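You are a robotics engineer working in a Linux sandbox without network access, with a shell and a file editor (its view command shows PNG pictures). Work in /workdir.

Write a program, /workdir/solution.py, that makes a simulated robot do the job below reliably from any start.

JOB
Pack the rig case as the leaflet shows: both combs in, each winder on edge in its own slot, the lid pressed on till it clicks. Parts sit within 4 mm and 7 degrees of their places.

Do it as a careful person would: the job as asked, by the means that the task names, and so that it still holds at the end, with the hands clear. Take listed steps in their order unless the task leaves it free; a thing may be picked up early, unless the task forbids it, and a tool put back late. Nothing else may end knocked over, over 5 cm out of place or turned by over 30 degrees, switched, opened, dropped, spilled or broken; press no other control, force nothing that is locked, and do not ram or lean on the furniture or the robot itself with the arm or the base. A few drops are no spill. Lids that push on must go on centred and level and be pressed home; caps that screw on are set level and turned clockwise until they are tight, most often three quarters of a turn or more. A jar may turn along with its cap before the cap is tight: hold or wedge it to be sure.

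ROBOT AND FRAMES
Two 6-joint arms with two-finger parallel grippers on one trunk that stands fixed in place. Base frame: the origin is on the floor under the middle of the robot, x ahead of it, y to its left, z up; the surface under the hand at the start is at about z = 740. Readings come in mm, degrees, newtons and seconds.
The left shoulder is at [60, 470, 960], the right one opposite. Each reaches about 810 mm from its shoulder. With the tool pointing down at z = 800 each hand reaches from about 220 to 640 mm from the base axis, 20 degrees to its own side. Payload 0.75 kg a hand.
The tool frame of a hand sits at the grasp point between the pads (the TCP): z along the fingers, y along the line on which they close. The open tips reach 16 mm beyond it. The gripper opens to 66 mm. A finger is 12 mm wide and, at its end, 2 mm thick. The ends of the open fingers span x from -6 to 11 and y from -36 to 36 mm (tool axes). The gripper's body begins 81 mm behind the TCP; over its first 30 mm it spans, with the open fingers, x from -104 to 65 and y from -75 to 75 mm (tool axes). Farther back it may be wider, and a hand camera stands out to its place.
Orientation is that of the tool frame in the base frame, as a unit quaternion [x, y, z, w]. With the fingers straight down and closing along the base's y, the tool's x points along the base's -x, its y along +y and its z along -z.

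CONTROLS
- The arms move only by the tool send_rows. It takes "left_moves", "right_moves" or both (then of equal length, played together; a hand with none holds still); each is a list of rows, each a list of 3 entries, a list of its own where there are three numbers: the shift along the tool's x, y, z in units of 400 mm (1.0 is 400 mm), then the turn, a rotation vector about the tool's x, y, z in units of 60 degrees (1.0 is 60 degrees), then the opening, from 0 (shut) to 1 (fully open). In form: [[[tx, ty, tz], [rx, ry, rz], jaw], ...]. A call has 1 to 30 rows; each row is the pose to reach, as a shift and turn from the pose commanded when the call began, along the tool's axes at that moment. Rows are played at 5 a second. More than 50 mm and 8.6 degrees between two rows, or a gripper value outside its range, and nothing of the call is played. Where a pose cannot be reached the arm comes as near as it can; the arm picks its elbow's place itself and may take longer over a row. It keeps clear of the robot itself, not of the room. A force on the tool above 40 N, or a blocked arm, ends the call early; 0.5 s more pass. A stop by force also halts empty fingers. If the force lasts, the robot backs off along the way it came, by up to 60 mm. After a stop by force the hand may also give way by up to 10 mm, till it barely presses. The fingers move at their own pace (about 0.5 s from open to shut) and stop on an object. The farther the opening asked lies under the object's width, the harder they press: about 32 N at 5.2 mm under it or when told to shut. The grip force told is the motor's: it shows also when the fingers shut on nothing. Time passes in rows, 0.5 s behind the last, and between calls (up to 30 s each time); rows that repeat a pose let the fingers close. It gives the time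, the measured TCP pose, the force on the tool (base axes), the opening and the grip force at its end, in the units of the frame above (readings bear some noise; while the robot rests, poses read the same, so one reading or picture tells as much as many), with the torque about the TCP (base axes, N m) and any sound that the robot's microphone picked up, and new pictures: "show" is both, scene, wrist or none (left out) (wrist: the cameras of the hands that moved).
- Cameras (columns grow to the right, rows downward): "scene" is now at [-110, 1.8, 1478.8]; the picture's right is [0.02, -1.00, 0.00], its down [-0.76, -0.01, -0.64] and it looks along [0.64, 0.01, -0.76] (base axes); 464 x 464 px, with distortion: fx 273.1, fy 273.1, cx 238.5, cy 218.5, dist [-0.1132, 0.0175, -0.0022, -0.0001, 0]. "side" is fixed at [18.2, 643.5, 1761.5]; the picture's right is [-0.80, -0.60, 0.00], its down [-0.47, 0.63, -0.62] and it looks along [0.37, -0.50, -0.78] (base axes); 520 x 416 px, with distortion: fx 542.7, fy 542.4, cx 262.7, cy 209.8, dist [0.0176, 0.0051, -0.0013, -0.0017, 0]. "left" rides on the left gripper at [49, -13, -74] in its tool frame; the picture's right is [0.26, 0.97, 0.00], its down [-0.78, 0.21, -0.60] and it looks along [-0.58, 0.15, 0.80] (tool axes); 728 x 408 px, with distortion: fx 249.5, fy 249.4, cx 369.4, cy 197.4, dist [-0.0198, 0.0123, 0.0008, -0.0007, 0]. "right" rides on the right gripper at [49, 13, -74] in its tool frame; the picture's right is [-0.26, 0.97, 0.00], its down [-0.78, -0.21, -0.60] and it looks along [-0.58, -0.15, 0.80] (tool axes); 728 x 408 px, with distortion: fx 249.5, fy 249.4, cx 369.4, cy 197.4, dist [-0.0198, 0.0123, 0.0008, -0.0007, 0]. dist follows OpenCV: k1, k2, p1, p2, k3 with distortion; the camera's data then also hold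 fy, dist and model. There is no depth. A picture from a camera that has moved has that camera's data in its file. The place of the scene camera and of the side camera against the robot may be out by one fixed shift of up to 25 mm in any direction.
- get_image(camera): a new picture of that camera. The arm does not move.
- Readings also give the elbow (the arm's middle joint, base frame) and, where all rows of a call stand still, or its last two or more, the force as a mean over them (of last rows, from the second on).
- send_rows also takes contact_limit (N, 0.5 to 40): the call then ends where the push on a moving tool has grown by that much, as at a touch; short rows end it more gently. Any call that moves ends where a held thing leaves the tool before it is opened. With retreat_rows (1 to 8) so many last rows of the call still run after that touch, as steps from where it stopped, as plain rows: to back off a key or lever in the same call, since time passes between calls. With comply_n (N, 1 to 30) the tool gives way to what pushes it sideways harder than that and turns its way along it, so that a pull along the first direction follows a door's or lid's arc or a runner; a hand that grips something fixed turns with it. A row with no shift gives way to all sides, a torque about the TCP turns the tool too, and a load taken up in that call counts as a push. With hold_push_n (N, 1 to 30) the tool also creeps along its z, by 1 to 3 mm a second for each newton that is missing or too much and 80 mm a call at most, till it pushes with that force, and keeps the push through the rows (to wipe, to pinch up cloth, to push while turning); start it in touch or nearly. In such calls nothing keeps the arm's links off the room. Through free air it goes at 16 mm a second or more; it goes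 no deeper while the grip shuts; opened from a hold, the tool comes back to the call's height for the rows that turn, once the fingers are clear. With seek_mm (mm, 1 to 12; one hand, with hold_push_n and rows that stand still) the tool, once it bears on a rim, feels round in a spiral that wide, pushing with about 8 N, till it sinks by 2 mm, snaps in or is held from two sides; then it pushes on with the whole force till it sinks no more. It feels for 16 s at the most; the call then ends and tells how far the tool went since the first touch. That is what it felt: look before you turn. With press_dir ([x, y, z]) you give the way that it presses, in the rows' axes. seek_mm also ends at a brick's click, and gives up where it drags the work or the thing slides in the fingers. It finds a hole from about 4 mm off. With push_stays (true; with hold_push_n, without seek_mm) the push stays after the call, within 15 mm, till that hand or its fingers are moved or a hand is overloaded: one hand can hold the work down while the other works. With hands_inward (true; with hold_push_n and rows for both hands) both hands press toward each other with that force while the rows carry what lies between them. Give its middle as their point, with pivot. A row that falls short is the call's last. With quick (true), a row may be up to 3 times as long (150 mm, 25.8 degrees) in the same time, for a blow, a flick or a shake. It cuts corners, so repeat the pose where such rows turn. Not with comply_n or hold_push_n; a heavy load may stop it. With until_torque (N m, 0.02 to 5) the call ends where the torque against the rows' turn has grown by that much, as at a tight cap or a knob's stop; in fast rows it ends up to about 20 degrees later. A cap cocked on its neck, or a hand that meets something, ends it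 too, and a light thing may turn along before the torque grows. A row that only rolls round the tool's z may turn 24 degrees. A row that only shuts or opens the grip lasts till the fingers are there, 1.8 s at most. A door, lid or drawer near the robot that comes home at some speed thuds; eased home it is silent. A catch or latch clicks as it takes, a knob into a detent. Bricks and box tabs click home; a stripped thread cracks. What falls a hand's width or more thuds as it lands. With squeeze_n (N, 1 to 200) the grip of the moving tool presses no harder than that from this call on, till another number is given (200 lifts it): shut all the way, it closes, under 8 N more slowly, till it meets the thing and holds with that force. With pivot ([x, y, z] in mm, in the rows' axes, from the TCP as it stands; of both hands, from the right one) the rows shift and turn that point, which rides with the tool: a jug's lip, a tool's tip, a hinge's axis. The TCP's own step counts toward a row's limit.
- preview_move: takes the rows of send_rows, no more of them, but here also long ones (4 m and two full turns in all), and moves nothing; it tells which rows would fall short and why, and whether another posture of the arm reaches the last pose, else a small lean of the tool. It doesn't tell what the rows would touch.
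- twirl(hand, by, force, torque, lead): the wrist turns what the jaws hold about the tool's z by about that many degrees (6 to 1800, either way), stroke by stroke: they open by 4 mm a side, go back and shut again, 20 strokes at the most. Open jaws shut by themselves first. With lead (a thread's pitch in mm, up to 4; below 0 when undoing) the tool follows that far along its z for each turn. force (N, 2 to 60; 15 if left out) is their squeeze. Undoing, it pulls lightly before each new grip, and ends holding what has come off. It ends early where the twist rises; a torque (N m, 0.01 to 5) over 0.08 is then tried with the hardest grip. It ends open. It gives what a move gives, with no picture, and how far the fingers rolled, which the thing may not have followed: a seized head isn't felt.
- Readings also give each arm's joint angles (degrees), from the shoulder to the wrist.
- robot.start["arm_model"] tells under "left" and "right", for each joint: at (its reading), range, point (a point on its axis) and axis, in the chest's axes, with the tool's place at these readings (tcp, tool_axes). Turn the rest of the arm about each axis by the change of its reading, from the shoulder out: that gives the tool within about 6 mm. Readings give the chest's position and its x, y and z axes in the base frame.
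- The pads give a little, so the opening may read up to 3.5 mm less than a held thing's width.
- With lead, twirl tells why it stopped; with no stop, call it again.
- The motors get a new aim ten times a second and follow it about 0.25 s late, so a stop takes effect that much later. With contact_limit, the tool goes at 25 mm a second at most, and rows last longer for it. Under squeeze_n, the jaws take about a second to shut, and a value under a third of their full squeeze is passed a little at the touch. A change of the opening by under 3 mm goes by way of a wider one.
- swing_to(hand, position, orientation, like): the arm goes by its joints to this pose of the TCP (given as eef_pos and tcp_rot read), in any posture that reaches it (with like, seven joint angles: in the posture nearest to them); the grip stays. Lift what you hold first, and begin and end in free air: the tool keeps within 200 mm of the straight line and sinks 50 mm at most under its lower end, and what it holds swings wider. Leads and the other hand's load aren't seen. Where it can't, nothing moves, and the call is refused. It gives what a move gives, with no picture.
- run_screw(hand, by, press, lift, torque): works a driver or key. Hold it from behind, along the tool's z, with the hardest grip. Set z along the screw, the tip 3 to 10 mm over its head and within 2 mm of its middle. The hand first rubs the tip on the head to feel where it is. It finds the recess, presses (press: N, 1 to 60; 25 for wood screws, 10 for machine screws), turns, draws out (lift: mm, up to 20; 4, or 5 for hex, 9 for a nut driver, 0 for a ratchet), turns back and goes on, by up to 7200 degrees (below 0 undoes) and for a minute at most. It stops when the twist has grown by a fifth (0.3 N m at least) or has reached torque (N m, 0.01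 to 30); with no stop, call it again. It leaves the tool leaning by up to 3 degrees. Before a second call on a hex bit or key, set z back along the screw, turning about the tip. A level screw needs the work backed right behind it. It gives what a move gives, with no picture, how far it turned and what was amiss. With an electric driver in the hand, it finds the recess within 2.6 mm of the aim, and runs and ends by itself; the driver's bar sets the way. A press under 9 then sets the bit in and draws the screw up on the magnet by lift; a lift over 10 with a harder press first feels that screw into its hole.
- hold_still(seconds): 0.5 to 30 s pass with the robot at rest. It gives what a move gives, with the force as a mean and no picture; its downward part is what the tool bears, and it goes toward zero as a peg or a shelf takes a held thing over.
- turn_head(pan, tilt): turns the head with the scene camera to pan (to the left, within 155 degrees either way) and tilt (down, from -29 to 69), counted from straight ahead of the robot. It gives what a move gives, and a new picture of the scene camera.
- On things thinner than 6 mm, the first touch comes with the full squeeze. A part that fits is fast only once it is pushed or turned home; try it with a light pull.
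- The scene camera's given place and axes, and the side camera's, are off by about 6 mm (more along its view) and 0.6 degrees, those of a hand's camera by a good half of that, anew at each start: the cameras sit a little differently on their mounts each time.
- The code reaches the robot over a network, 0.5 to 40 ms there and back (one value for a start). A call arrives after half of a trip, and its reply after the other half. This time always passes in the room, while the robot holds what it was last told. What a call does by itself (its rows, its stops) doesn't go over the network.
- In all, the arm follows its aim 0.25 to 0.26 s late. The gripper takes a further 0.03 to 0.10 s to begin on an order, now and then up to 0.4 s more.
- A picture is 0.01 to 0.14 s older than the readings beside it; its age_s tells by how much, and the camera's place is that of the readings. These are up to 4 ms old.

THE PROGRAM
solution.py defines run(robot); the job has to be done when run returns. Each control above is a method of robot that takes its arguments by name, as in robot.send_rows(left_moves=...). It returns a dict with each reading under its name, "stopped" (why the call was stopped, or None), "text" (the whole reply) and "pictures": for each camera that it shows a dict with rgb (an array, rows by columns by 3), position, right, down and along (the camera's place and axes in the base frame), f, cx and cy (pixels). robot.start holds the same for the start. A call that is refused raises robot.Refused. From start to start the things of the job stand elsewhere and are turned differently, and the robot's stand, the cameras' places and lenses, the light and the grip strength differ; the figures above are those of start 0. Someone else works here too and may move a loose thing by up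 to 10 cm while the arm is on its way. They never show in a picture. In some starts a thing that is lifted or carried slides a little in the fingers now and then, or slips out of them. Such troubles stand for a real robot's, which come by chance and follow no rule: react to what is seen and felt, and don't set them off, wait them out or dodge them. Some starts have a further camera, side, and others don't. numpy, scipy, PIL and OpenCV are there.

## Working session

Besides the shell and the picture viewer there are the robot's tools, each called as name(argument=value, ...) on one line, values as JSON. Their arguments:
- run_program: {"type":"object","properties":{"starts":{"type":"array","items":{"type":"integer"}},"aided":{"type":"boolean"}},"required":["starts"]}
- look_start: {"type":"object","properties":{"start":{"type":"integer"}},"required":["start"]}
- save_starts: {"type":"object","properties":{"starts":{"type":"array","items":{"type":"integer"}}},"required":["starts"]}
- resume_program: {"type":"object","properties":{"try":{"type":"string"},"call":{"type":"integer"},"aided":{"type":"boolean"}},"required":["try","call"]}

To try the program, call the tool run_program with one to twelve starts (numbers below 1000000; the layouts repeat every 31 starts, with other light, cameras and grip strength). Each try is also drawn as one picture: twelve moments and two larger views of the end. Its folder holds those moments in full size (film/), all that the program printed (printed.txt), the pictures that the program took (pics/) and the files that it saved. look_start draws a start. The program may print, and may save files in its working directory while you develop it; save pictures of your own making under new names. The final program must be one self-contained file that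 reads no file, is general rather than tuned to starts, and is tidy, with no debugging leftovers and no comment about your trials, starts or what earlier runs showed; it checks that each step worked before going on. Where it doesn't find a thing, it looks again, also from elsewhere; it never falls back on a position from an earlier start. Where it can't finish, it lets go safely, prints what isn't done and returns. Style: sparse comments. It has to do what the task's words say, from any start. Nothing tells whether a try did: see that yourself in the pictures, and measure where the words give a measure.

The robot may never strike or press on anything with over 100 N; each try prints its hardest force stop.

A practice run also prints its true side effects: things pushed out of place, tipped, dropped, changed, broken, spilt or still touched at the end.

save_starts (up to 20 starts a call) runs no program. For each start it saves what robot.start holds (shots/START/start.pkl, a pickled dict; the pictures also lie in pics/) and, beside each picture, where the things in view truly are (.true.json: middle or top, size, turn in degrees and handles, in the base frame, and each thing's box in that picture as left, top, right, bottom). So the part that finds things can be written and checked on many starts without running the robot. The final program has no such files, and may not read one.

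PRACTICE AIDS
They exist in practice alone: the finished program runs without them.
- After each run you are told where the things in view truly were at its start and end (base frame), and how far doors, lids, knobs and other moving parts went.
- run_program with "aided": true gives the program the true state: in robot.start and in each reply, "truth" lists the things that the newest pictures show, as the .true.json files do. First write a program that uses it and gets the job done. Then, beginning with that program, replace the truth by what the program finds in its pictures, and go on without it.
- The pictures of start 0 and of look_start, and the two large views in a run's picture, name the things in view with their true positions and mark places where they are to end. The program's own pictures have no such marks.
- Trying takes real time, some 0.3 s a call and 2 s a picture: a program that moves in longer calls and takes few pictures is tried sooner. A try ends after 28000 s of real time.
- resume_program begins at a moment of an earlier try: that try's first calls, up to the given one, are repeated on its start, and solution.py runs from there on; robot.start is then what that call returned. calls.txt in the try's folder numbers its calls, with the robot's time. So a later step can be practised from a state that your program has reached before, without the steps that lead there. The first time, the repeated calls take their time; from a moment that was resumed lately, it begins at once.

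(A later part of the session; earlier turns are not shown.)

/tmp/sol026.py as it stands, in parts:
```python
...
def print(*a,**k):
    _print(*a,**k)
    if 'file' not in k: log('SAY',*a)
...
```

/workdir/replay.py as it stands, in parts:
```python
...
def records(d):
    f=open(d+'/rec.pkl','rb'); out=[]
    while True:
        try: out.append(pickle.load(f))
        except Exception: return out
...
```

```bash
cd /workdir && cat src/i_pack.py src/j_run.py
```

```text
# ---------------------------------------------------------------- picking and placing

def approach(cell, thing, giver=None):
    """Brings a hand over the part and looks, until the part is seen to lie as planned."""
    for attempt in range(4):
        if thing.pose is None:
            raise Setback('not found')
        plan, before = plan_move(cell, thing, giver), thing.pose
        normal = (thing.pose @ turn(EX, 90 * plan.face))[:3, 2]
        plan.arm.jaw = 2 * girth(thing, plan.face)[0] + 30 if giver else WIDE
        cell.transit(plan.arm, shifted(thing.pose @ plan.grasp, HOVER * normal))
        view = cell.look(plan.arm)
        thing.pose = before if giver else cell.terrain(thing).settled(thing)
        note('settled', thing, before) if thing.pose is not before else 0
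        rivals = [before] * (thing.pose is not before)
        rivals += [thing.pose @ turn(EX, 180)] * (thing.kind == 'comb' and plan.face % 2)
        if not cell.follow(view, thing, spread([4, 4, 2], [2.5, 2.5, 4]), rivals):
            thing.pose = thing.pose if giver else None
            raise Setback('not where it was')
        if not (attempt or giver) and strike_missing(cell, Chart(view), thing):
            take_stock(cell)
        elif max(apart(before, thing.pose)) < 6:
            return plan
    raise Setback('does not lie still')


def drag(cell, thing, plan):
    arm, tool, offset = plan.arm, thing.pose @ plan.grasp, gap(thing.pose, plan.goal)[:3]
    offset += 2 * unit(offset * [1, 1, 0])
    cell.set_jaw(arm, 0)
    cell.glide(arm, shifted(tool, 12 * EZ), pace=.2)
    cell.glide(arm, *(shifted(tool, way) for way in (-10 * EZ, offset - 10 * EZ, offset + 50 * EZ)), pace=.12)
    unmoved = [thing.pose @ turn(EX, roll) for roll in (-18, 0, 18)]
    thing.pose, arm.jaw = plan.goal, WIDE
    if not cell.follow(cell.look(arm), thing, spread([6, 6, 2], [3, 3, 6]), unmoved):
        thing.pose = None
        raise Setback('did not slide as meant')
    note('dragged', thing, plan.goal)


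def pick(cell, thing, plan, giver=None):
    """Takes the part from where it lies, or from the other hand."""
    arm, width, terrain = plan.arm, 2 * girth(thing, plan.face)[0], cell.terrain(thing)
    normal, tool = (thing.pose @ turn(EX, 90 * plan.face))[:3, 2], thing.pose @ plan.grasp
    openings = np.minimum(plan.span + np.array([16, 13, 10, 7]), WIDE)
    arm.jaw = min(openings, key=lambda opening: terrain.crowding(tool, opening) - opening / 4)
    cell.glide(arm, shifted(tool, 20 * normal), pace=.2)
    for step, height in enumerate((12, 4, 0, 0)):
        if step == 2 and not cell.follow(cell.look(arm), thing, spread(1.5, 2)):
            raise Setback('not seen between the fingers')
        pad = apply(arm.tool, PAD)
        miss = apply(thing.pose @ plan.grasp, PAD) + height * normal - pad
        if norm(miss) > 1.2:
            cell.nudge(arm, miss, pad)
    note('grasp', thing, arm.tool @ inv(plan.grasp))
    cell.set_jaw(arm, 0)
    if not width - 5 < arm.width < plan.span + 4:
        thing.pose = thing.pose if giver else None
        raise Setback('the fingers missed it')
    arm.load, arm.grip, arm.source = thing, inv(plan.held), giver.source if giver else thing.pose
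    if giver:
        giver.load = None
        cell.set_jaw(giver, giver.width + 12)
        cell.withdraw(giver, 55)
        cell.park(giver)
    else:
        cell.glide(arm, shifted(arm.tool, (52 - apply(thing.pose, thing.hull)[:, 2].min()) * EZ), pace=.3)
    askew = [arm.tool @ inv(nudged(plan.held, share * gap(plan.held, plan.grasp) * [0, 0, 0, 0, 1, 1]))
             for share in np.linspace(0, 1, int(apart(plan.held, plan.grasp)[1] / 7) + 1)[1:] if width > 20]
    cell.follow_load(arm, cell.look(arm), askew)
    note('held %s' % (gap(inv(arm.grip), plan.held)[3:] / DEG).round())


def observe(cell, arm, homing):
    """Corrects the load's pose and, on its way home, that of the case and of the comb that takes it."""
    view, base = cell.look(arm), arm.load.base
    if homing:
        cell.follow_case(view)
        if base is not cell.case:
            cell.follow(view, base, spread([.4, .4, .1], [.05, .05, .2]))
        cell.follow_load(arm, view)


def lower(cell, arm, goal, rims):
    """Brings the load over the pose goal() and feels it down past rims at these heights; tells if it got past."""
    thing, top, bottom = arm.load, max(rims, default=0), min(rims, default=0)
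    weights, play, near = ([1, .5], 1, 7) if thing.winder else ([1, 1], .3, 3)

    def miss():
        return apply(goal() @ inv(thing.pose), thing.foot) - thing.foot

    observe(cell, arm, rims)
    cell.glide(arm, shifted(goal(), (top + 14) * EZ) @ inv(arm.grip), pace=.2)
    note('aligned', thing, goal())
    observe(cell, arm, rims)
    held_up = wiggles = slides = 0
    for _ in range(45):
        height, yaw = -miss()[2], gap(thing.pose, goal())[5]
        blocked = held_up > 3 and arm.force[2] > 3 or held_up > 10
        note('p %.1f f %.1f w %d' % (held_up, arm.force[2], wiggles), thing, goal())
        if height < .8 or blocked and (wiggles == 3 or not rims or height < near):
            break
        if rims and abs(yaw) > play * DEG and (blocked or height > bottom):
            cell.roll(arm, .8 * yaw / arm.tool[2, 2])
        offset = miss()[:2]
        beside = norm(offset * weights) > .5
        if blocked and (slides == 3 or not beside):
            wiggles, slides, step = wiggles + 1, 0, 1 if arm.force[2] < 7 else -1
            cell.wiggle(arm, 1.5 + 1.5 * wiggles, step)
            observe(cell, arm, rims)
        elif blocked:
            slides, step = slides + 1, .5 if arm.force[2] < 7 else -1
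            cell.nudge(arm, np.r_[unit(offset) * np.clip(norm(offset), .8, 2.5), -step], thing.foot)
        else:
            wary = beside and any(0 < height - rim < 5 for rim in rims)
            step = 1.5 if wary else min(3.5 if height > bottom - 2 else 5, height + .5)
            gain = np.interp(norm(offset), (1, 4), (.55, .8))
            cell.nudge(arm, np.r_[np.clip(gain * offset, -3, 3), -step], thing.foot)
        held_up = max((1 if blocked else .85) * held_up + step - (height + miss()[2]), 0)
    past = not rims or -miss()[2] < bottom - 2.5
    for _ in range(2):
        if past and rims and thing.winder and abs(miss()[1]) > 1.2:
            cell.nudge(arm, .7 * miss() * EY, thing.foot)
            note('centred', thing, goal())
    return past


def place(cell, arm, goal, homing):
    """Sets the load down at a pose, lets go, and looks where it came to lie."""
    thing = arm.load
    base = thing.base if homing else cell.case
    seat = inv(base.pose) @ goal
    cell.transit(arm, shifted(goal, 50 * EZ) @ inv(arm.grip))
    for _ in range(2):
        if lower(cell, arm, lambda: base.pose @ seat, RIMS[thing.kind] if homing else ()):
            break
        cell.glide(arm, shifted(goal, 45 * EZ) @ inv(arm.grip))
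    else:
        raise Setback('does not go in')
    let_go(cell, arm)
    if not cell.follow(cell.look(arm), thing, spread([2, 2, 3], 3)):
        thing.pose = None
        raise Setback('not where it was set down')
    note('released', thing, goal)


def let_go(cell, arm):
    arm.load = None
    if not arm.jaw:
        cell.set_jaw(arm, arm.width + 10)
    cell.withdraw(arm)
    arm.jaw = WIDE


def pack(cell, thing):
    """Brings a part to its place, if need be by way of the other hand or the board; aside if its comb is not in."""
    for _ in range(6):
        plan = approach(cell, thing)
        if plan.purpose == 'drag':
            drag(cell, thing, plan)
            continue
        pick(cell, thing, plan)
        arm, tool = plan.arm, plan.goal @ inv(plan.arm.grip)
        cramped = arm.strain(tool) > 30 or cell.terrain().crowding(tool, arm.width + 6) > 18
        if cramped or apart(inv(arm.grip), plan.held)[1] > 14:
            plan = plan._replace(purpose='aside', goal=plan_aside(cell, arm))
        if plan.purpose == 'pass':
            cell.transit(arm, tool)
            cell.follow_load(arm, cell.look(arm))
            plan = approach(cell, thing, arm)
            pick(cell, thing, plan, arm)
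        place(cell, plan.arm, plan.goal, plan.purpose == 'home')
        if plan.purpose == 'home':
            break
        if not thing.base.packed:
            return
    if not (thing.check_seat() or audit(cell, [thing])):
        raise Setback('does not sit right')


def recover(cell):
    """Takes the hands clear of the work, setting down on the board what they hold."""
    for arm in sorted(set(cell.arms) - cell.parked, key=lambda arm: bool(arm.load)):
        arm.mishaps.append(arm.q)
        with contextlib.suppress(Setback):
            if arm.load:
                cell.withdraw(arm, 30)
                place(cell, arm, plan_aside(cell, arm), False)
                continue
        with contextlib.suppress(Setback):
            let_go(cell, arm)


def press_lid(cell):
    """Presses beside the handle with shut fingers until the lid clicks."""
    spot = cell.lid.pose[:3, 3] + [-22, 0, 0]
    _, arm, tool = plan_touch(cell, cell.terrain(), spot, -50 * EZ)
    cell.transit(arm, shifted(tool, 45 * EZ))
    cell.set_jaw(arm, 0)
    cell.glide(arm, shifted(tool, 14 * EZ), pace=.2)
    for _ in range(25):
        cell.shift(arm, np.outer([2, 4], -EZ))
        note('press %.1f %s' % (arm.force[2], np.round(apply(arm.tool, TIP) - spot, 1)))
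        if arm.force[2] > (20 if cell.clicked else 33):
            break
    cell.withdraw(arm, 55)
    if not cell.clicked:
        raise Setback('no click')


# ---------------------------------------------------------------- the job

TRIES = 8
SURVEY = [(0, 70), (-140, 110), (-110, 290), (100, 290), (120, 110)]


def calibrate(cell, arm):
    """Looks over this arm's half of the board until it is known where its hand truly is; gives the charts."""
    for distance in (250, 220, 290):
        with contextlib.suppress(Setback):
            views = [cell.inspect(np.array([x, y * arm.side, 0.]), distance, [arm]) for x, y in SURVEY]
            if all(view.located for view in views[-3:]) and arm.mount_share > .75:
                arm.calibrated = True
                return [Chart(view) for view in views if view.located]
        arm.forget()
    raise Setback(f'the {arm.name} hand cannot make out the board')


def give_seats(cell, order):
    for comb, (kind, y) in zip(cell.combs, BAY.items()):
        comb.base, comb.seat = cell.case, pose((0, y, CASE_FLOOR + comb.half[2]))
        for winder in cell.winders:
            if winder.kind == kind:
                x, z = (order[kind].index(winder.colour) - 2) * SLOT_PITCH, COMB_BASE - comb.half[2] + winder.half[2]
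                winder.base, winder.seat = comb, pose((x, 0, z)) @ turn(EZ, 90)
    cell.lid.base, cell.lid.seat = cell.case, pose((CASE_FLANGE + cell.lid.half[2]) * EZ) @ turn(EZ, 90)


def prepare(cell):
    for arm in cell.arms:
        cell.swing(arm, cell.PARK)
        cell.parked.add(arm)
    chart, stand = overview(cell)
    charts = [chart]
    for arm in cell.arms:
        arm.stand = stand
        charts += calibrate(cell, arm)
    give_seats(cell, read_leaflet(cell, charts))
    take_stock(cell, charts)
    if all(comb.pose is not None for comb in cell.combs):
        cell.combs[0].pose, cell.combs[1].pose = sorted((comb.pose for comb in cell.combs), key=lambda T: -T[1, 3])
    for thing in cell.things:
        thing.check_seat()


def next_part(cell, tries):
    """The leaflet's order; within a step the far slots come first, as the hand leans over the near ones."""
    steps = ['comb', *BAY, 'lid']
    return min((thing for thing in cell.things if not thing.packed), default=cell.lid,
               key=lambda thing: (steps.index(thing.kind), tries[thing] // 3, -thing.seat[0, 3]))


def work(cell):
    tries, checked = collections.Counter(), False
    while not (cell.clicked and cell.lid.packed):
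        thing = next_part(cell, tries)
        tries[thing] += 1
        if tries[thing] > TRIES:
            raise Setback(f'gave up on the {thing.name}')
        try:
            if any(part.pose is None for part in cell.things):
                take_stock(cell)
            for winder in cell.winders:
                if thing.kind == 'comb' and winder.hinders(thing):
                    pack(cell, winder)
            if thing is cell.lid:
                checked = checked or audit(cell, cell.winders)
                if checked:
                    close_case(cell)
            elif not thing.packed and (tries[thing] == 1 or audit(cell, uppermost(cell))):
                checked = False
                pack(cell, thing)
        except Setback as trouble:
            print(f'{thing.name}: {trouble}')
            recover(cell)


def uppermost(cell):
    """The packed parts that carry no other."""
    packed = [thing for thing in cell.things if thing.packed]
    return [thing for thing in packed if all(other.base is not thing for other in packed)]


def close_case(cell):
    if not cell.lid.check_seat():
        cell.clicked = False
        pack(cell, cell.lid)
    press_lid(cell)
    audit(cell, [cell.lid])


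def run(robot):
    cell = Cell(robot)
    try:
        prepare(cell)
        work(cell)
    except Setback as trouble:
        left_out = ', '.join(thing.name for thing in cell.things if not thing.packed)
        print(f'Stopped: {trouble}. Not in place: {left_out or "nothing"}. The lid is not pressed home.')
    else:
        print('The case is packed and its lid has clicked.')
    for arm in cell.arms:
        with contextlib.suppress(Setback):
            cell.park(arm)
```

```bash
cd /workdir && cat src/g_find.py; cat rec.py pic.py
```

```text
# ---------------------------------------------------------------- finding things

def sight_board(view, bodies):
    """Matches a plan of the board to a picture laid flat; gives the board's pose and the match."""
    level, step, size = TABLE_HEIGHT + BOARD_THICKNESS, 6, 261
    origin = np.array([500., 0, level])
    ground = np.c_[(lattice((0, 0), (size - 1, size - 1), 1) - size // 2) * step, np.zeros(size * size)]
    flat = cv2.remap(view.features, view.project(ground + origin).reshape(size, size, 2).astype(np.float32), None,
                     cv2.INTER_LINEAR, borderMode=cv2.BORDER_REPLICATE)
    corner, eye = np.array([-210., -414, 0]), 5000 * EZ
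    points = np.c_[lattice(corner[:2], (162, 414), step), np.zeros(63 * 139)]
    plan = LOOKS[cast(eye, unit(points - eye), bodies)[1]].reshape(63, 139, 3)
    gain, best = np.float32([1, 1.5, 1.5]), (-1, None)
    for yaw in range(-60, 61, 2):
        turned = cv2.warpAffine(flat.clip([3.5, -.1, -.1], [6, .3, .6]).astype(np.float32),
                                cv2.getRotationMatrix2D((size // 2, size // 2), -yaw, 1), (size, size),
                                borderMode=cv2.BORDER_REPLICATE)
        _, match, _, (column, row) = cv2.minMaxLoc(cv2.matchTemplate(turned * gain, plan * gain, cv2.TM_CCOEFF_NORMED))
        if match > best[0]:
            best = match, pose(origin) @ turn(EZ, yaw) @ pose(ground[row * size + column] - corner)
    return best


class Chart:
    """A picture laid flat just above the board; for each paint a cell is unknown (0), without it (1) or with it (2)."""

    STEP, LEVEL = 2, 10.
    GRID = np.moveaxis(np.mgrid[-320:380:STEP, -540:580:STEP], 0, -1) @ np.eye(2, 3) + LEVEL * EZ

    def __init__(self, view):
        self.view, self.eye = view, view.pose[:3, 3]
        pixels = view.project(self.GRID)
        clear = view.sees(self.GRID) & (unit(self.eye - self.GRID)[..., 2] > .5)
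        looks = cv2.remap(view.features, pixels.astype(np.float32), None, cv2.INTER_LINEAR)
        x, y = self.GRID[..., 0], self.GRID[..., 1]
        board = on_board(self.GRID)
        table = clear & ~board & (x > TABLE_EDGE)
        bare = clear & board & ((abs(x) > 85) | (abs(y) > 130)) & (norm(looks[..., 1:]) < .25)
        looks -= np.median(looks[bare], 0) if bare.sum() > 200 else LOOKS[PAINT['board']]
        masks = colour_masks(looks)
        known = clear & ~np.any(list(masks.values()), 0)
        pale, light = norm(looks[..., 1:]) < .18, np.where(clear, looks[..., 0], 1)
        masks['comb'] = pale & (light > .14) & (cv2.morphologyEx(light, cv2.MORPH_TOPHAT, np.ones((21, 21))) > .22)
        masks['paper'] = pale & ~board & (looks[..., 2] < .5 * np.percentile(np.r_[looks[table, 2], .4], 80))
        self.cells = {}
        for paint, mask in masks.items():
            mask = cv2.morphologyEx((mask & clear).astype(np.uint8), cv2.MORPH_OPEN, disc(1))
            mask = cv2.morphologyEx(mask, cv2.MORPH_CLOSE, disc(5 if paint == 'comb' else 3))
            self.cells[paint] = np.where(mask, 2, known).astype(np.uint8)

    def blobs(self, paint):
        count, labels, stats, _ = cv2.connectedComponentsWithStats(self.cells[paint] // 2)
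        return [self.GRID[labels == k] for k in range(1, count) if stats[k, cv2.CC_STAT_AREA] > 60]

    def at_height(self, points, z):
        return self.eye + (points - self.eye) * (z - self.eye[2]) / np.minimum(points[..., 2:] - self.eye[2], -10)

    def outline(self, corners):
        return (self.at_height(corners, self.LEVEL) - self.GRID[0, 0])[:, :2] / self.STEP

    def erase(self, paint, corners):
        hull = cv2.convexHull(np.round(self.outline(corners))[:, ::-1].astype(np.int32))
        cv2.polylines(self.cells[paint], [hull], True, 0, 3)
        cv2.fillConvexPoly(self.cells[paint], hull, 0)

    def tally(self, paint, corners):
        """Counts the cells of each kind in the rim around a convex body's outline, and within it."""
        outline = self.outline(corners)
        (top, left), (bottom, right) = np.maximum([outline.min(0) - 7, outline.max(0) + 9], 0).astype(int)
        window = self.cells[paint][top:bottom, left:right]
        if not window.size:
            return np.zeros((2, 3))
        zones = np.zeros(window.shape, np.uint8)
        hull = cv2.convexHull(((outline - (top, left))[:, ::-1] * 8).astype(np.int32))
        cv2.polylines(zones, [hull], True, 3, 13, shift=3)
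        cv2.fillConvexPoly(zones, hull, 6, shift=3)
        return np.bincount((zones + window).ravel(), minlength=9).reshape(3, 3)[1:]


def overlap(charts, paint, corners):
    """How well a convex body's outlines agree with the patches of its paint, 0 to 1."""
    rim, within = sum(chart.tally(paint, corners) for chart in charts)
    return within[2] / (within @ [.03, 1, 1] + rim[2] + 10)


def fit_outline(charts, paint, corners, T, scales):
    """Moves a convex body, by about `scales` (a twist), till its outlines agree best."""
    free = np.diag(scales)[np.flatnonzero(scales)]
    result = optimize.minimize(lambda z: .002 * z @ z - overlap(charts, paint, apply(nudged(T, z @ free), corners)),
                               np.zeros(len(free)), method='Nelder-Mead',
                               options=dict(initial_simplex=np.eye(len(free) + 1, len(free), -1), xatol=.1, fatol=.005))
    return -result.fun, nudged(T, result.x @ free)


def guesses(charts, thing, terrain):
    """The poses in which the part could have made the patches of its colour, by places, the likeliest first."""
    found, seeds = [], []
    for chart in charts:
        for blob in chart.blobs(thing.colour):
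            _, sizes, axes = np.linalg.svd(blob - blob.mean(0), full_matrices=False)
            spare = sizes[0] * np.sqrt(3 / len(blob)) - thing.patch[:, 0].max()
            for middle in [blob.mean(0) + k * spare * axes[0] for k in (SIDES if spare > 35 else [0])]:
                if all(norm(middle - other) > 18 or abs(axes[0] @ axis) < .95 for other, axis in seeds):
                    seeds.append((middle, axes[0]))
                    found += stances(charts, chart, thing, terrain, middle, axes[0])
    places, scales = [], np.r_[5, 5, 4, np.array([7, 7, 5]) * DEG]
    found.sort(key=lambda guess: -guess[0])
    while found and len(places) < 4:
        here = [guess for guess in found if apart(guess[1], found[0][1])[0] < 25]
        found = [guess for guess in found if apart(guess[1], here[0][1])[0] >= 25]
        firsts = {abs(T[2, 2]) > .5: (T, near) for _, T, near in reversed(here)}
        scores, poses = zip(*(fit_outline(near, thing.colour, thing.patch, T, scales) for T, near in firsts.values()))
        places.append((max(scores), poses))
    return [poses for score, poses in sorted(places, key=lambda place: -place[0]) if score > .35]


def stances(charts, chart, thing, terrain, middle, direction):
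    around = middle + lattice((-30, -30, 0), (30, 30, 0))
    near = [other for other in charts if other is chart or other.tally(thing.colour, around)[1, 1:].sum() > 300]
    for roll in (0, 90) if thing.kind != 'lid' else (0,):
        T = turn(EZ, heading(direction)) @ turn(EX, roll)
        hull = apply(T, thing.hull)
        T[:3, 3] = chart.at_height(middle, np.median(terrain.height(middle + hull)) - hull[:, 2].min())
        yield *fit_outline(near, thing.colour, thing.patch, T, [10, 10, 0, 0, 0, 10 * DEG]), near


def overview(cell):
    """Looks for the whole board with the head, one way after another; gives the chart and the base's pose by it."""
    for arm in cell.arms:
        cell.park(arm)
    for pan, tilt in ((0, 48), (-25, 52), (25, 52), (0, 35)):
        view = View(cell.call(cell.robot.turn_head, pan=pan, tilt=tilt)['pictures']['scene'], 2000., 1.7)
        camera, fixed = view.pose, cell.bodies()[:2]
        view.pose = inv(sight_board(view, fixed)[1]) @ camera
        L = lever(view.pose[:3, 3])
        fit = view.locate(fixed, cell.bodies()[2:], L @ spread([8, 8, 12], [1, 1, 1.5]) @ L.T)
        if fit.share > .5 and fit.matched > 300:
            view.pose, board = fit.pose, camera @ inv(fit.pose)
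            board = pose((*board[:2, 3], TABLE_HEIGHT + BOARD_THICKNESS)) @ turn(EZ, rotvec(board)[2] / DEG)
            return Chart(view), inv(board)
    raise Setback('the kit board is not in sight')


def find_leaflet(charts):
    """The pose of the leaflet's foot, by its white sheet."""
    corners = apply(SHEET_LEAN, lattice(*SHEET.extent))
    feet = [pose((x, y, -BOARD_THICKNESS)) for x, y in lattice((140, -400), (340, 400), 40)]
    foot = max(feet, key=lambda T: sum(chart.tally('paper', apply(T, corners))[1] @ [0, -1, 1] for chart in charts))
    return fit_outline(charts, 'paper', corners, foot, [20, 20, 0, 0, 0, 10 * DEG])[1]


def read_stripes(view, sheet):
    """The colours of the stripes in the leaflet's picture from above, nearest first; None if one is not clear."""
    order = {}
    for kind, (a, b) in STRIPES.items():
        stripes = lattice((0, a, -5), (0, b, 5), 1) + np.outer(FIRST_STRIPE + STRIPE_PITCH * np.arange(5), EZ)[:, None]
        pixels = view.project(apply(sheet, stripes))
        masks = colour_masks(1.5 * cv2.remap(view.features, pixels.astype(np.float32), None, cv2.INTER_LINEAR))
        votes = np.transpose([(masks[colour] & view.shows(pixels)).mean(1) for colour in COLOURS])
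        order[kind] = [COLOURS[k] for k in votes.argmax(1)]
        if len(set(order[kind])) < 5 or (votes.max(1) < .6 * votes.sum(1) + .02).any():
            return None
    return order


def read_leaflet(cell, charts):
    """Finds the leaflet and reads the winders' order from it."""
    panel, spent = (0, np.mean(list(STRIPES.values())), FIRST_STRIPE + 2 * STRIPE_PITCH), []
    cov = spread([6, 6, .5], [.2, .5, 2])
    for distance in (230, 190, 270, 170, 210, 250):
        with contextlib.suppress(Setback):
            sheet = charts[0].view.track((SHEET, find_leaflet(charts) @ SHEET_LEAN), cell.bodies(), cov).pose
            cell.leaflet = sheet @ inv(SHEET_LEAN)
            view = cell.inspect(apply(sheet, panel), distance, cell.arms, spent, unit(EZ - sheet[:3, 0] * 2))
            spent.append(view.pose[:3, 3])
            charts = charts + [Chart(view)]
            order = read_stripes(view, view.track((SHEET, sheet), cell.bodies(), cov).pose)
            note('leaflet %s' % order)
            if order:
                return order
    raise Setback('the leaflet cannot be read')


def closeness(view, thing, T, share=1):
    """About how many pixels a picture gives a millimetre of the part's middle share, less as more of it is hidden."""
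    return view.sees(apply(T, share * thing.patch)).mean() ** 2 * view.focal[0] / norm(T[:3, 3] - view.pose[:3, 3])


def seen_closely(charts, thing, T, shares=(1,)):
    return any(closeness(chart.view, thing, T, share) > .6 for chart in charts for share in shares)


def prove(cell, charts, thing, T):
    """Fits a guess to the closest pictures; gives how well it agrees (0 to 1), on how many points, and the pose."""
    charts = sorted(charts, key=lambda chart: -closeness(chart.view, thing, T))[:3]
    cov, matched, shown = spread([4, 3, 3], [2 if thing.kind == 'lid' else 9, 3, 2], T), 0, 10
    for chart in charts + charts[:1]:
        fit = chart.view.track((thing.shape, T), cell.bodies(thing), cov)
        matched, shown = matched + fit.matched, shown + fit.shown
        if fit.share > .5:
            T, cov = fit.pose, fit.cov + spread(.4, .4)
    corners = apply(T, thing.patch)
    sunk = (-BOARD_THICKNESS * ~on_board(corners, -4) - corners[:, 2]).max()
    return matched / shown * overlap(charts, thing.colour, corners) ** .5 - .04 * max(sunk - 5, 0), matched, T


def identify(cell, charts, thing, poses):
    """The best of these poses, if any is good; a comb's outline does not tell which way its teeth point."""
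    poses = [T for T in poses if seen_closely(charts, thing, T, (1, .6))]
    score, _, T = max([(0, 0, None)] + [prove(cell, charts, thing, T) for T in poses], key=lambda proof: proof[0])
    if thing.kind == 'comb' and score > .2:
        score, _, T = max((prove(cell, charts, thing, T @ turn(EX, roll)) for roll in range(0, 360, 30)),
                          key=lambda proof: proof[0] ** 2 * proof[1])
    note('identify %s %.2f' % (thing.name, score))
    return T if score > (.55 if thing.winder else .45) else None


def search(cell, charts, thing):
    """Looks for a part wherever its colour shows, and then all over the board."""
    terrain, visited = Terrain(cell.bodies(cell.lid)), []
    twins = [twin for twin in cell.things if twin.colour == thing.colour]
    known = [apply(twin.pose, twin.patch) for twin in twins if twin.pose is not None]
    known.append(apply(cell.leaflet @ SHEET_LEAN, lattice(*SHEET.extent)))
    for distance in (210, 250) * 7:
        for chart, corners in itertools.product(charts, known):
            chart.erase(thing.colour, corners)
        guessed = guesses(charts, thing, terrain)
        if visited or guessed and seen_closely(charts, thing, guessed[0][0]):
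            thing.pose = identify(cell, charts, thing, sum(guessed, ()))
        places = [(poses[0][:3, 3], 2) for poses in guessed]
        places += [(p, 1) for p in lattice((-150, -330, 0), (90, 330, 0), 240)]
        places = [p for p, looks in places if sum(norm(p - q) < 50 for q in visited) < looks]
        if thing.pose is not None or not places:
            return
        visited.append(places[0])
        with contextlib.suppress(Setback):
            charts.append(Chart(cell.inspect(places[0], distance, cell.arms, [chart.eye for chart in charts])))


def strike_missing(cell, chart, *sure):
    """Forgets the loose parts that the chart shows not to be where they were; tells if there were any."""
    missing = []
    for thing in cell.things:
        if thing.pose is not None and not thing.packed and thing not in sure:
            _, without, painted = chart.tally(thing.colour, apply(thing.pose, thing.patch))[1]
            if without > 1.5 * painted + 30:
                note('missing %s %d %d' % (thing.name, without, painted))
                missing.append(thing)
                thing.pose = None
    return bool(missing)


def take_stock(cell, charts=None):
    """Finds the parts whose place is not known; larger ones first, as they hide smaller twins."""
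    charts = charts or [overview(cell)[0]]
    strike_missing(cell, charts[0])
    for thing in sorted(cell.things, key=lambda thing: -thing.half[0]):
        if thing.pose is None:
            search(cell, charts, thing)
            thing.check_seat()


def audit(cell, things):
    """Looks at these parts, from several sides if need be; tells whether they all sit in their places."""
    spent, doubtful = [], list(things)
    for suspect in things:
        for distance in (170, 150, 190):
            if suspect in doubtful:
                view = cell.inspect(suspect.home[:3, 3], distance, cell.arms, spent, unit(EZ - EX))
                spent = spent[-2:] + [view.pose[:3, 3]]
                cell.follow_case(view)
                doubtful = [t for t in doubtful if not (closeness(view, t, t.home) > .7 and cell.confirm(view, t))]
        if suspect in doubtful:
            if not cell.follow(view, suspect, spread([3, 3, 4], 4)):
                suspect.pose = None
            suspect.check_seat()
    return all(thing.packed for thing in things)


import os, pickle, time, traceback
_F=[None]
def log(*a):
    if _F[0] is None: _F[0]=open(os.environ.get('LOGF','log.txt'),'w')
    with np.printoptions(precision=1,suppress=True,linewidth=200):
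        print('[%d %.0fs]'%(Rec.n,Rec.t),*[round(float(x),2) if isinstance(x,(float,np.floating)) else ' '.join(str(x).split()).replace('[ ','[') for x in a],file=_F[0],flush=True)
class Rec:
    n=0;t=0;truth=[];all={};origin=None
    def __init__(s,robot):
        for h in ('left','right'):
            if h not in robot.start['pictures']: robot.start['pictures'][h]=robot.get_image(camera=h)['pictures'][h]
        s.r=robot;s.start=robot.start;s.Refused=robot.Refused;s.f=None if type(robot).__name__=='Replay' else open('rec.pkl','wb');s.put('start',{},s.start)
    def put(s,name,kw,r):
        if isinstance(r,dict):
            Rec.t=r.get('t',Rec.t)
            if r.get('pictures'):
                Rec.truth=[t for t in r.get('truth',[]) if 'yaw' in t]
                for t in Rec.truth:
                    if t['name']=='case kit board' and Rec.origin is None: Rec.origin=np.array(t['centre'])+[25,0,2]
                    Rec.all[t['name']+(str(np.round(np.array(t['centre'])/20)) if 'comb' in t['name'] else '')]=t
            r={**r,'pictures':{c:{k:v for k,v in p.items() if k!='rgb'} for c,p in r.get('pictures',{}).items()}}
        if s.f: pickle.dump((name,kw,r),s.f);s.f.flush()
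    def __getattr__(s,name):
        def call(**kw):
            Rec.n+=1
            try: r=getattr(s.r,name)(**kw)
            except s.Refused as e:
                s.put(name,kw,str(e)); log('REFUSED',name,e); raise
            s.put(name,kw,r)
            if r.get('stopped'): log('STOPPED',r['stopped'])
            for k in r:
                if not k.startswith(('left','right','chest','head')) and k not in ('stopped','text','t','truth','pictures','taken'): log('EXTRA',k,r[k])
            return r
        return call
def true_near(thing):
    c=[t for t in Rec.truth if thing.name in t['name']]
    if not c or thing.pose is None or Rec.origin is None: return ''
    t=min(c,key=lambda t:norm(np.array(t['centre'])-Rec.origin-thing.pose[:3,3]))
    yaw=np.arctan2(thing.pose[1,0],thing.pose[0,0])/DEG-t['yaw']-90*(thing.kind=='comb')
    return 'est-true %s yaw %.1f tilt %.1f/%d'%(np.round(thing.pose[:3,3]+Rec.origin-t['centre'],1),(yaw+90)%180-90,np.arccos(np.clip(thing.pose[2,2],-1,1))/DEG,t['tilt'])
def tw(t): return np.r_[t[:3],t[3:]/DEG]
def note(tag,thing=None,goal=None): log('   ',tag,*(['off',tw(gap(goal,thing.pose))] if thing else []))
_print=print
def print(*a,**k):
    _print(*a,**k)
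    if 'file' not in k: log('SAY',*a)
def _wrap(owner,name,after):
    f=getattr(owner,name) if not isinstance(owner,dict) else owner[name]
    def g(*a,**k):
        t=time.process_time(); r=f(*a,**k); _T[name]=_T.get(name,0)+time.process_time()-t; after(r,*a,**k); return r
    if isinstance(owner,dict): owner[name]=g
    else: setattr(owner,name,g)
_T={}
def _keep(r,v,*a,**k): v.last=r; v.fits=getattr(v,'fits',[])+[r]
_wrap(View,'locate',_keep); _wrap(View,'track',_keep)
def _look(v,cell,arm,**k): v.n=Rec.n; log('  look',arm.name,'' if v.located else 'UNLOCATED','' if arm.calibrated else 'mount %.2f'%arm.mount_share,'n',v.last.matched,'share',v.last.share,'corr',tw(gap(v.last.motion@v.last.pose,v.last.pose)),'w',arm.width); HOOK('look',v,cell,arm)
_wrap(Cell,'look',_look)
def _follow(r,cell,v,thing,*a,**k): (thing.packed and norm(v.pose[:3,3]-thing.pose[:3,3])>150 and r) or log('    follow',thing.name,r,v.last.matched,v.last.share,'moved',tw(gap(inv(v.last.motion)@v.last.pose,v.last.pose)),true_near(thing)); HOOK('follow',v,cell,thing)
_wrap(Cell,'follow',_follow)
def _move(r,cell,arm,postures,*a,**k): norm(gap(arm.tool_at(postures[-1]),arm.tool)[:3])>7 and log('      move',arm.name,'err',tw(gap(arm.tool_at(postures[-1]),arm.tool)),'dq*10',(arm.q-postures[-1])/DEG*10,'q',np.round(arm.q/DEG))
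_wrap(Cell,'move',_move)
def _plan(p,cell,thing,giver=None):
    U=turn(EX,-90*p.face)
    log('PLAN',thing.name,'at',thing.pose[:3,3],p.arm.name,p.purpose,'cost',p.cost,'face',p.face,'pad',apply(U@p.held,PAD),'pitch',np.arcsin((U@p.held)[2,0])/DEG,'skew',gap(U@p.held,U@p.grasp)[3:]/DEG,'goal',p.goal[:3,3],'lean',np.arccos(min(1,abs(p.goal[2,2])))/DEG)
_wrap(globals(),'plan_move',_plan)
def HOOK(*a): pass
cv2.setNumThreads(1)
_run=run
def run(robot):
    try: _run(Rec(robot))
    except Exception:
        log(traceback.format_exc()); print('CRASH',traceback.format_exc()[-300:])
    log('cpu',time.process_time(),{k:round(v,1) for k,v in _T.items()})
# pic.py run calls : raw pictures
import sys
from replay import *
import numpy as np
d=glob.glob('runs/'+sys.argv[1])[0]; L=records(d); nums=sorted({int(os.path.basename(f).split('_')[0]) for f in glob.glob(d+'/pics/*.png')})
M=dict(zip([i for i,(n,k,r) in enumerate(L) if isinstance(r,dict) and r['pictures']],nums)); ims=[]
for n in eval(sys.argv[2]):
    im=cv2.imread(glob.glob('%s/pics/%03d_*.png'%(d,M[n]))[0])
    im=np.ascontiguousarray(im[::-1,::-1]) if im.shape[1]==728 else cv2.resize(im[90:350],(728,408))
    im=(255*(im/255.)**.8).astype(np.uint8); cv2.putText(im,str(n),(5,20),0,.7,(0,255,0),2); ims.append(im)
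while len(ims)>1 and len(ims)%2: ims.append(ims[0]*0)
cv2.imwrite('v/a.png',np.vstack([np.hstack(ims[i:i+2]) for i in range(0,len(ims),2)]))
```

```bash
cd /workdir && cat runs/032_start18610/printed.txt | head -30; grep -n "long orange" runs/032_start18610/log.txt | cut -c1-220 | head -70
```

```text
long orange winder: not where it was
long orange winder: the fingers missed it
long orange winder: no grasp in reach
long orange winder: no grasp in reach
long orange winder: no grasp in reach
long orange winder: no grasp in reach
long orange winder: no grasp in reach
long orange winder: no grasp in reach
Stopped: gave up on the long orange winder. Not in place: long orange winder, short red winder, short orange winder, short yellow winder, short green winder, short blue winder, lid. The lid is not pressed home.
18:[28 51s]  identify long orange winder 0.75
118:[123 204s] PLAN long orange winder at [147.9 176.8 4.4] left home cost 9.95 face 0 pad [36. 0. 8.] pitch 32.0 skew [-10. -0.7 8. ] goal [26. 44.8 21.8] lean 4.06
120:[125 209s] follow long orange winder False 55 0.45 moved [-2.4 0.4 -0.1 0. -0.2 -0.4] 
121:[125 209s] SAY long orange winder: not where it was
123:[130 220s]  identify long orange winder 0.79
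128:[134 226s] PLAN long orange winder at [145.1 177.7 4.4] left home cost 19.7 face 0 pad [24. 0. 8.] pitch 32.0 skew [-25. -0. -0.] goal [26.1 45. 21.8] lean 4.06
130:[136 231s] follow long orange winder True 133 0.93 moved [0.1 -0.2 -1.8 1.3 0.5 -0.2] 
132:[140 238s] follow long orange winder True 170 0.99 moved [4.4 -3.4 0.1 0.6 3.5 0.2] 
134:[143 242s] SAY long orange winder: the fingers missed it
136:[149 254s]  identify long orange winder 0.89
141:[153 263s] SAY long orange winder: no grasp in reach
239:[241 396s] SAY long orange winder: no grasp in reach
250:[253 426s] SAY long orange winder: no grasp in reach
264:[270 466s] SAY long orange winder: no grasp in reach
273:[275 477s] SAY long orange winder: no grasp in reach
282:[280 488s] SAY long orange winder: no grasp in reach
283:[281 492s] SAY Stopped: gave up on the long orange winder. Not in place: long orange winder, short red winder, short orange winder, short yellow winder, short green winder, short blue winder, lid. The lid is not pres
```

```bash
cd /workdir && sed -n 112,145p runs/032_start18610/log.txt | cut -c1-220; python3 pic.py 032_start18610 "(125,136,140,146)" 2>&1 | tail -3; sed -n 120,150p runs/032_start18610/calls.txt | cut -c1-150
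```

```text
[121 201s] look left   n 569 share 0.91 corr [-0.1 0.2 0.1 -0. -0.1 -0. ] w 65.7
[121 201s] follow long green winder True 105 0.86 moved [2.9 -0.2 0.6 -0.6 1.7 -0.3] 
[121 201s]  released off [2.7 -2.4 1.4 -0. 1.2 -0.2]
[123 204s] look left   n 485 share 0.88 corr [-0.1 0.3 -0.1 -0. -0.1 -0. ] w 65.7
[123 204s] follow comb False 0 0.0 moved [0. 0. 0. 0. 0. 0.] 
[123 204s]  confirm long green winder 125 0.83
[123 204s] PLAN long orange winder at [147.9 176.8 4.4] left home cost 9.95 face 0 pad [36. 0. 8.] pitch 32.0 skew [-10. -0.7 8. ] goal [26. 44.8 21.8] lean 4.06
[125 209s] look left   n 517 share 0.9 corr [0. -0.1 -0.1 0. -0. 0.1] w 65.7
[125 209s] follow long orange winder False 55 0.45 moved [-2.4 0.4 -0.1 0. -0.2 -0.4] 
[125 209s] SAY long orange winder: not where it was
[130 220s] look left   n 722 share 0.9 corr [-0.1 0.2 0.3 -0.1 0. -0. ] w 65.7
[130 220s]  identify long orange winder 0.79
[132 224s] look left   n 498 share 0.85 corr [-0.4 -0. -0.2 0.1 -0.1 -0. ] w 65.7
[132 224s]  confirm comb 281 0.91
[134 226s] look left   n 473 share 0.82 corr [0.1 -0.2 -0. -0. -0. -0.1] w 65.7
[134 226s]  confirm long green winder 148 0.91
[134 226s] PLAN long orange winder at [145.1 177.7 4.4] left home cost 19.7 face 0 pad [24. 0. 8.] pitch 32.0 skew [-25. -0. -0.] goal [26.1 45. 21.8] lean 4.06
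[136 231s] look left   n 466 share 0.92 corr [0.4 -0.2 -0.1 0. -0.1 0.1] w 65.7
[136 231s] follow long orange winder True 133 0.93 moved [0.1 -0.2 -1.8 1.3 0.5 -0.2] 
[140 238s] look left   n 295 share 0.96 corr [-0.1 -0. 0.3 0. -0. 0. ] w 15.3
[140 238s] follow long orange winder True 170 0.99 moved [4.4 -3.4 0.1 0.6 3.5 0.2] 
[142 241s]  grasp off [-1.8 -1.4 2.2 1.1 5.8 -0.7]
[143 242s] SAY long orange winder: the fingers missed it
[149 254s] look left   n 712 share 0.92 corr [0.7 0.1 0.2 -0.1 -0.1 -0.1] w 66.0
[149 254s]  identify long orange winder 0.89
[151 258s] look left   n 456 share 0.87 corr [0.2 0.1 -0.5 0.1 -0. -0. ] w 66.0
[151 258s]  confirm comb 288 0.90
[153 263s] look left   n 435 share 0.81 corr [0.6 -0.8 0.2 -0.1 -0.1 0. ] w 66.0
[153 263s]  confirm long green winder 156 0.94
[153 263s] SAY long orange winder: no grasp in reach
[154 266s] PLAN long blue winder at [-171.1 328.3 15. ] left home cost 1.44 face 0 pad [-12. 0. 8.] pitch 32.0 skew [0. 0. 0.] goal [0.5 44.8 21.8] lean 2.06
[157 274s] look left   n 693 share 0.95 corr [0.8 0.4 -0. 0. 0.1 -0. ] w 66.0
[157 274s] follow long blue winder True 119 0.92 moved [0.1 -0.1 0. 0. -0.6 0.1] 
[161 279s] look left   n 540 share 0.97 corr [-0.2 0.4 0. 0.1 0.1 0. ] w 24.6
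    im=cv2.imread(glob.glob('%s/pics/%03d_*.png'%(d,M[n]))[0])
                                                    ~^^^
KeyError: 146
120 200.3 s send_rows
121 201.2 s send_rows
122 203.6 s send_rows
123 204.3 s send_rows
124 207.9 s send_rows
125 208.7 s send_rows
126 210.5 s send_rows
127 213.7 s send_rows
128 214.8 s turn_head
129 219.0 s send_rows
130 219.8 s send_rows
131 222.9 s send_rows
132 223.7 s send_rows
133 225.8 s send_rows
134 226.5 s send_rows
135 230.7 s send_rows
136 231.4 s send_rows
137 233.4 s send_rows
138 234.7 s send_rows
139 236.9 s send_rows
140 237.6 s send_rows
141 240.0 s send_rows
142 240.9 s send_rows
143 241.9 s send_rows
144 243.1 s send_rows
145 244.9 s send_rows
146 248.3 s send_rows
147 249.3 s turn_head
148 253.6 s send_rows
149 254.3 s send_rows
150 257.4 s send_rows
```

```bash
cd /workdir && python3 pic.py 032_start18610 "(125,136,140,149)" 2>&1 | tail -3; python3 - <<'E'
from replay import *
L=records('runs/032_start18610')
for i in range(135,146):
    n,k,r=L[i]
    print(i,n,r['left_eef_pos'],r['left_grip_width'],r['left_ft_force'],r['left_joint angles'], k.get('left_moves',[[0]])[-1])
E
```

```text
135 send_rows [690.0, 202.0, 818.6] 65.7 [-19.5, 4.4, 3.7] [16.3, 59.0, 0.0, 50.1, 38.1, 41.1, 70.4] [[-0.2521063, -0.4007503, 0.0892687], [0.0104873, 0.1322126, 0.5709879], 1.0]
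136 send_rows [690.1, 201.9, 818.9] 65.7 [-18.5, 3.1, 2.3] [16.3, 59.0, 0.0, 50.0, 38.1, 41.1, 70.3] [[0.0, 0.0, 0.0], [0.0, 0.0, 0.0], 1.0]
137 send_rows [693.5, 200.2, 783.3] 16.2 [-18.6, 6.2, 4.0] [16.6, 64.2, 0.0, 46.1, 37.0, 40.5, 70.0] [[-0.0314614, 0.0406053, 0.0739458], [-0.0119631, -0.0187763, 0.01611], np.float64(0.2409090909090909)]
138 send_rows [695.4, 198.4, 782.1] 16.2 [-6.1, 2.4, 6.5] [16.7, 64.5, 0.0, 45.9, 37.6, 39.6, 69.5] [[-0.0045303, 0.0139758, 0.0185733], [0.0, -0.0, -0.0], np.float64(0.2409090909090909)]
139 send_rows [698.1, 196.5, 781.4] 15.3 [10.1, -1.2, 14.1] [16.7, 64.3, 0.0, 47.6, 41.1, 36.6, 66.3] [[-0.0177815, 0.0399343, 0.0291324], [-0.0, 0.0, 0.0], np.float64(0.2409090909090909)]
140 send_rows [697.9, 196.3, 781.3] 15.3 [7.6, -0.1, 13.1] [16.8, 64.3, 0.0, 47.7, 41.1, 36.6, 66.3] [[0.0, 0.0, 0.0], [0.0, 0.0, 0.0], np.float64(0.2409090909090909)]
141 send_rows [697.6, 195.9, 759.3] 15.9 [-18.3, 7.4, 16.5] [16.9, 67.3, 0.0, 45.6, 40.8, 36.3, 66.1] [[-0.0140269, 0.0172316, 0.0387693], [-0.0, 0.0, -0.0], np.float64(0.2409090909090909)]
142 send_rows [697.8, 195.9, 759.3] 15.9 [-18.2, 8.0, 16.6] [16.9, 67.3, 0.0, 45.5, 40.7, 36.3, 66.3] [[0.0058121, -0.0025131, -0.0010199], [-0.0, -0.0, 0.0], np.float64(0.2409090909090909)]
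143 send_rows [695.7, 195.1, 752.1] 0.0 [-8.2, 3.9, 10.4] [17.0, 68.0, 0.0, 45.3, 40.9, 36.3, 65.9] [[0.0, 0.0, 0.0], [0.0, 0.0, 0.0], 0.0]
144 send_rows [698.6, 195.6, 755.5] 9.0 [-5.7, 3.2, 10.4] [16.9, 68.0, 0.0, 44.8, 40.5, 36.2, 66.4] [[0.0, 0.0, 0.0], [0.0, 0.0, 0.0], 0.15151515151515152]
145 send_rows [675.1, 194.3, 792.6] 9.9 [18.9, -6.5, -6.6] [17.8, 57.9, 0.0, 58.0, 42.7, 33.6, 64.1] [[0.0920894, -0.0860691, -0.1560596], [0.0655141, 0.0090674, 0.0161439], 0.15151515151515152]
```

View /workdir/v/a.png

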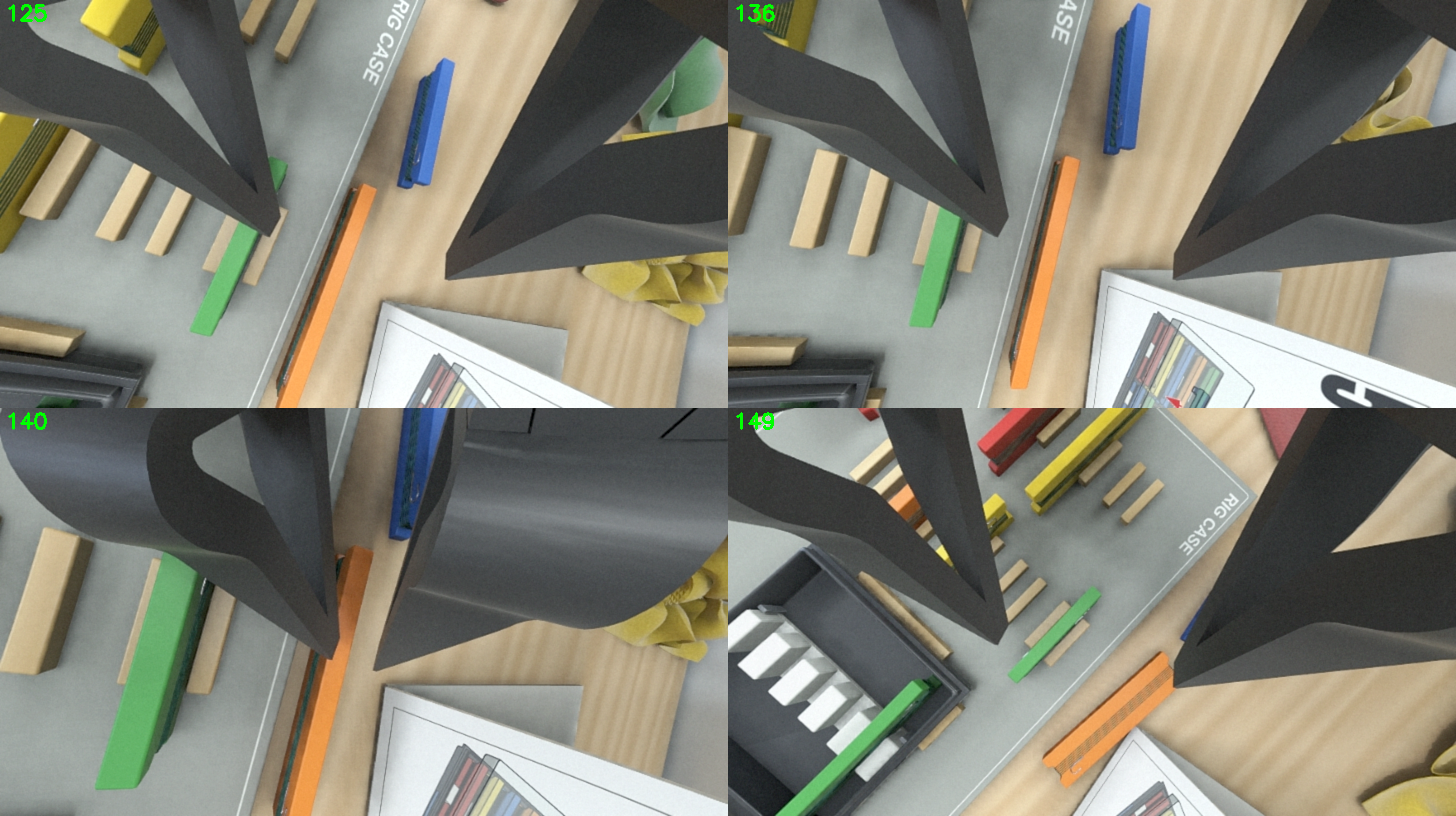

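```bash
cd /workdir && cat replay.py rp.py see.py snap.py; cat mk.sh
```

```text
import os,sys,pickle,glob
os.environ['LOGF']=os.environ.get('LOGF','/tmp/replay.log')
import cv2
class Done(BaseException): pass
def records(d):
    f=open(d+'/rec.pkl','rb'); out=[]
    while True:
        try: out.append(pickle.load(f))
        except Exception: return out
def with_rgb(d,n,r):
    r=dict(r); r['pictures']={c:{**p,'rgb':cv2.imread('%s/pics/%03d_%s.png'%(d,n,c))[...,::-1]} for c,p in r['pictures'].items()}
    return r
class Replay:
    class Refused(Exception): pass
    def __init__(s,d,until=10**9):
        s.d=d; s.L=records(d)[:until+1]; s.n=0; s.start=with_rgb(d,0,s.L[0][2]); s.nums=sorted({int(os.path.basename(f).split('_')[0]) for f in glob.glob(d+'/pics/*.png')})[1:]
    def __getattr__(s,name):
        def call(**kw):
            s.n+=1
            if s.n>=len(s.L): raise Done()
            nm,k,r=s.L[s.n]
            if nm!=name or set(k)!=set(kw): print('DIVERGED at',s.n,nm,list(k),name,list(kw)); raise Done()
            if isinstance(r,str): raise s.Refused(r)
            return with_rgb(s.d,s.nums.pop(0),r) if r['pictures'] else r
        return call
def load(path):
    G={'__name__':'sol'}; exec(compile(open(path).read(),path,'exec'),G); return G
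def replay(G,d,until=10**9):
    try: G['run'](Replay(d,until))
    except Done: pass
import sys; sys.path.insert(0,'/workdir')
from replay import *
G=load('/workdir/solution.py'); replay(G,'runs/'+sys.argv[1]); print(sys.argv[1],'replayed')
# see.py run_dir calls [solution] [mode] : draws fits at those calls
import sys
from replay import *
import numpy as np, dev
d=glob.glob('runs/'+sys.argv[1])[0]; want=eval(sys.argv[2]); sol=sys.argv[3] if len(sys.argv)>3 and sys.argv[3]!='-' else d+'/solution.py'
zoom=len(sys.argv)>4
G=load(sol); V={}
def hook(kind,v,cell,x):
    if getattr(v,'n',None) in want:
        V.setdefault(v.n,[v,[]]); f=v.last
        if hasattr(f,'edges'):
            e=v.edges([x.body] if kind=='follow' and x.pose is not None else [cell.board,cell.case.body],cell.bodies(x) if kind=='follow' else cell.bodies()[2:],5)
            V[v.n][1].append((e.points,(255,255,0) if kind=='look' else (0,255,255)))
G['HOOK']=hook
replay(G,d,max(want))
ims=[]
for n in want:
    v,e=V[n]
    im=dev.draw(v,e,2)[300:816,364:1092].copy() if zoom else dev.draw(v,e,1)
    cv2.putText(im,str(n),(5,20),0,.7,(0,255,0),2); ims.append(im)
dev.grid(ims,min(2,len(ims)),'v/a.png')
# snap.py run call : pickles the cell's things and leaflet as they were at that call
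import sys
from replay import *
d='runs/'+sys.argv[1]; G=load(d+'/solution.py'); C=[]
init=G['Cell'].__init__
def f(s,*a): init(s,*a); C.append(s)
G['Cell'].__init__=f
replay(G,d,int(sys.argv[2])); c=C[0]
pickle.dump(dict(leaflet=c.leaflet[1],things=[(t.pose,t.packed) for t in c.things],arms=[{k:v for k,v in a.__dict__.items() if k not in ('kin','load')} for a in c.arms]),open('/tmp/snap_%s_%s.pkl'%tuple(sys.argv[1:3]),'wb'))
print('leaflet',c.leaflet[1][:3,3].round(),G['heading'](c.leaflet[1][:3,0]))
for t in c.things:
    if not t.packed and t.pose is not None: print(t.name,t.pose[:3,3].round(1),t.pose[:3,0].round(2),t.pose[:3,2].round(2))
#!/bin/bash
# mk.sh [extra files] : dev build
cd /workdir; (echo "import os; os.environ['OMP_NUM_THREADS']=os.environ['OPENBLAS_NUM_THREADS']='1'"; cat src/*.py "$@" rec.py) > solution.py; python3 -m py_compile solution.py
```

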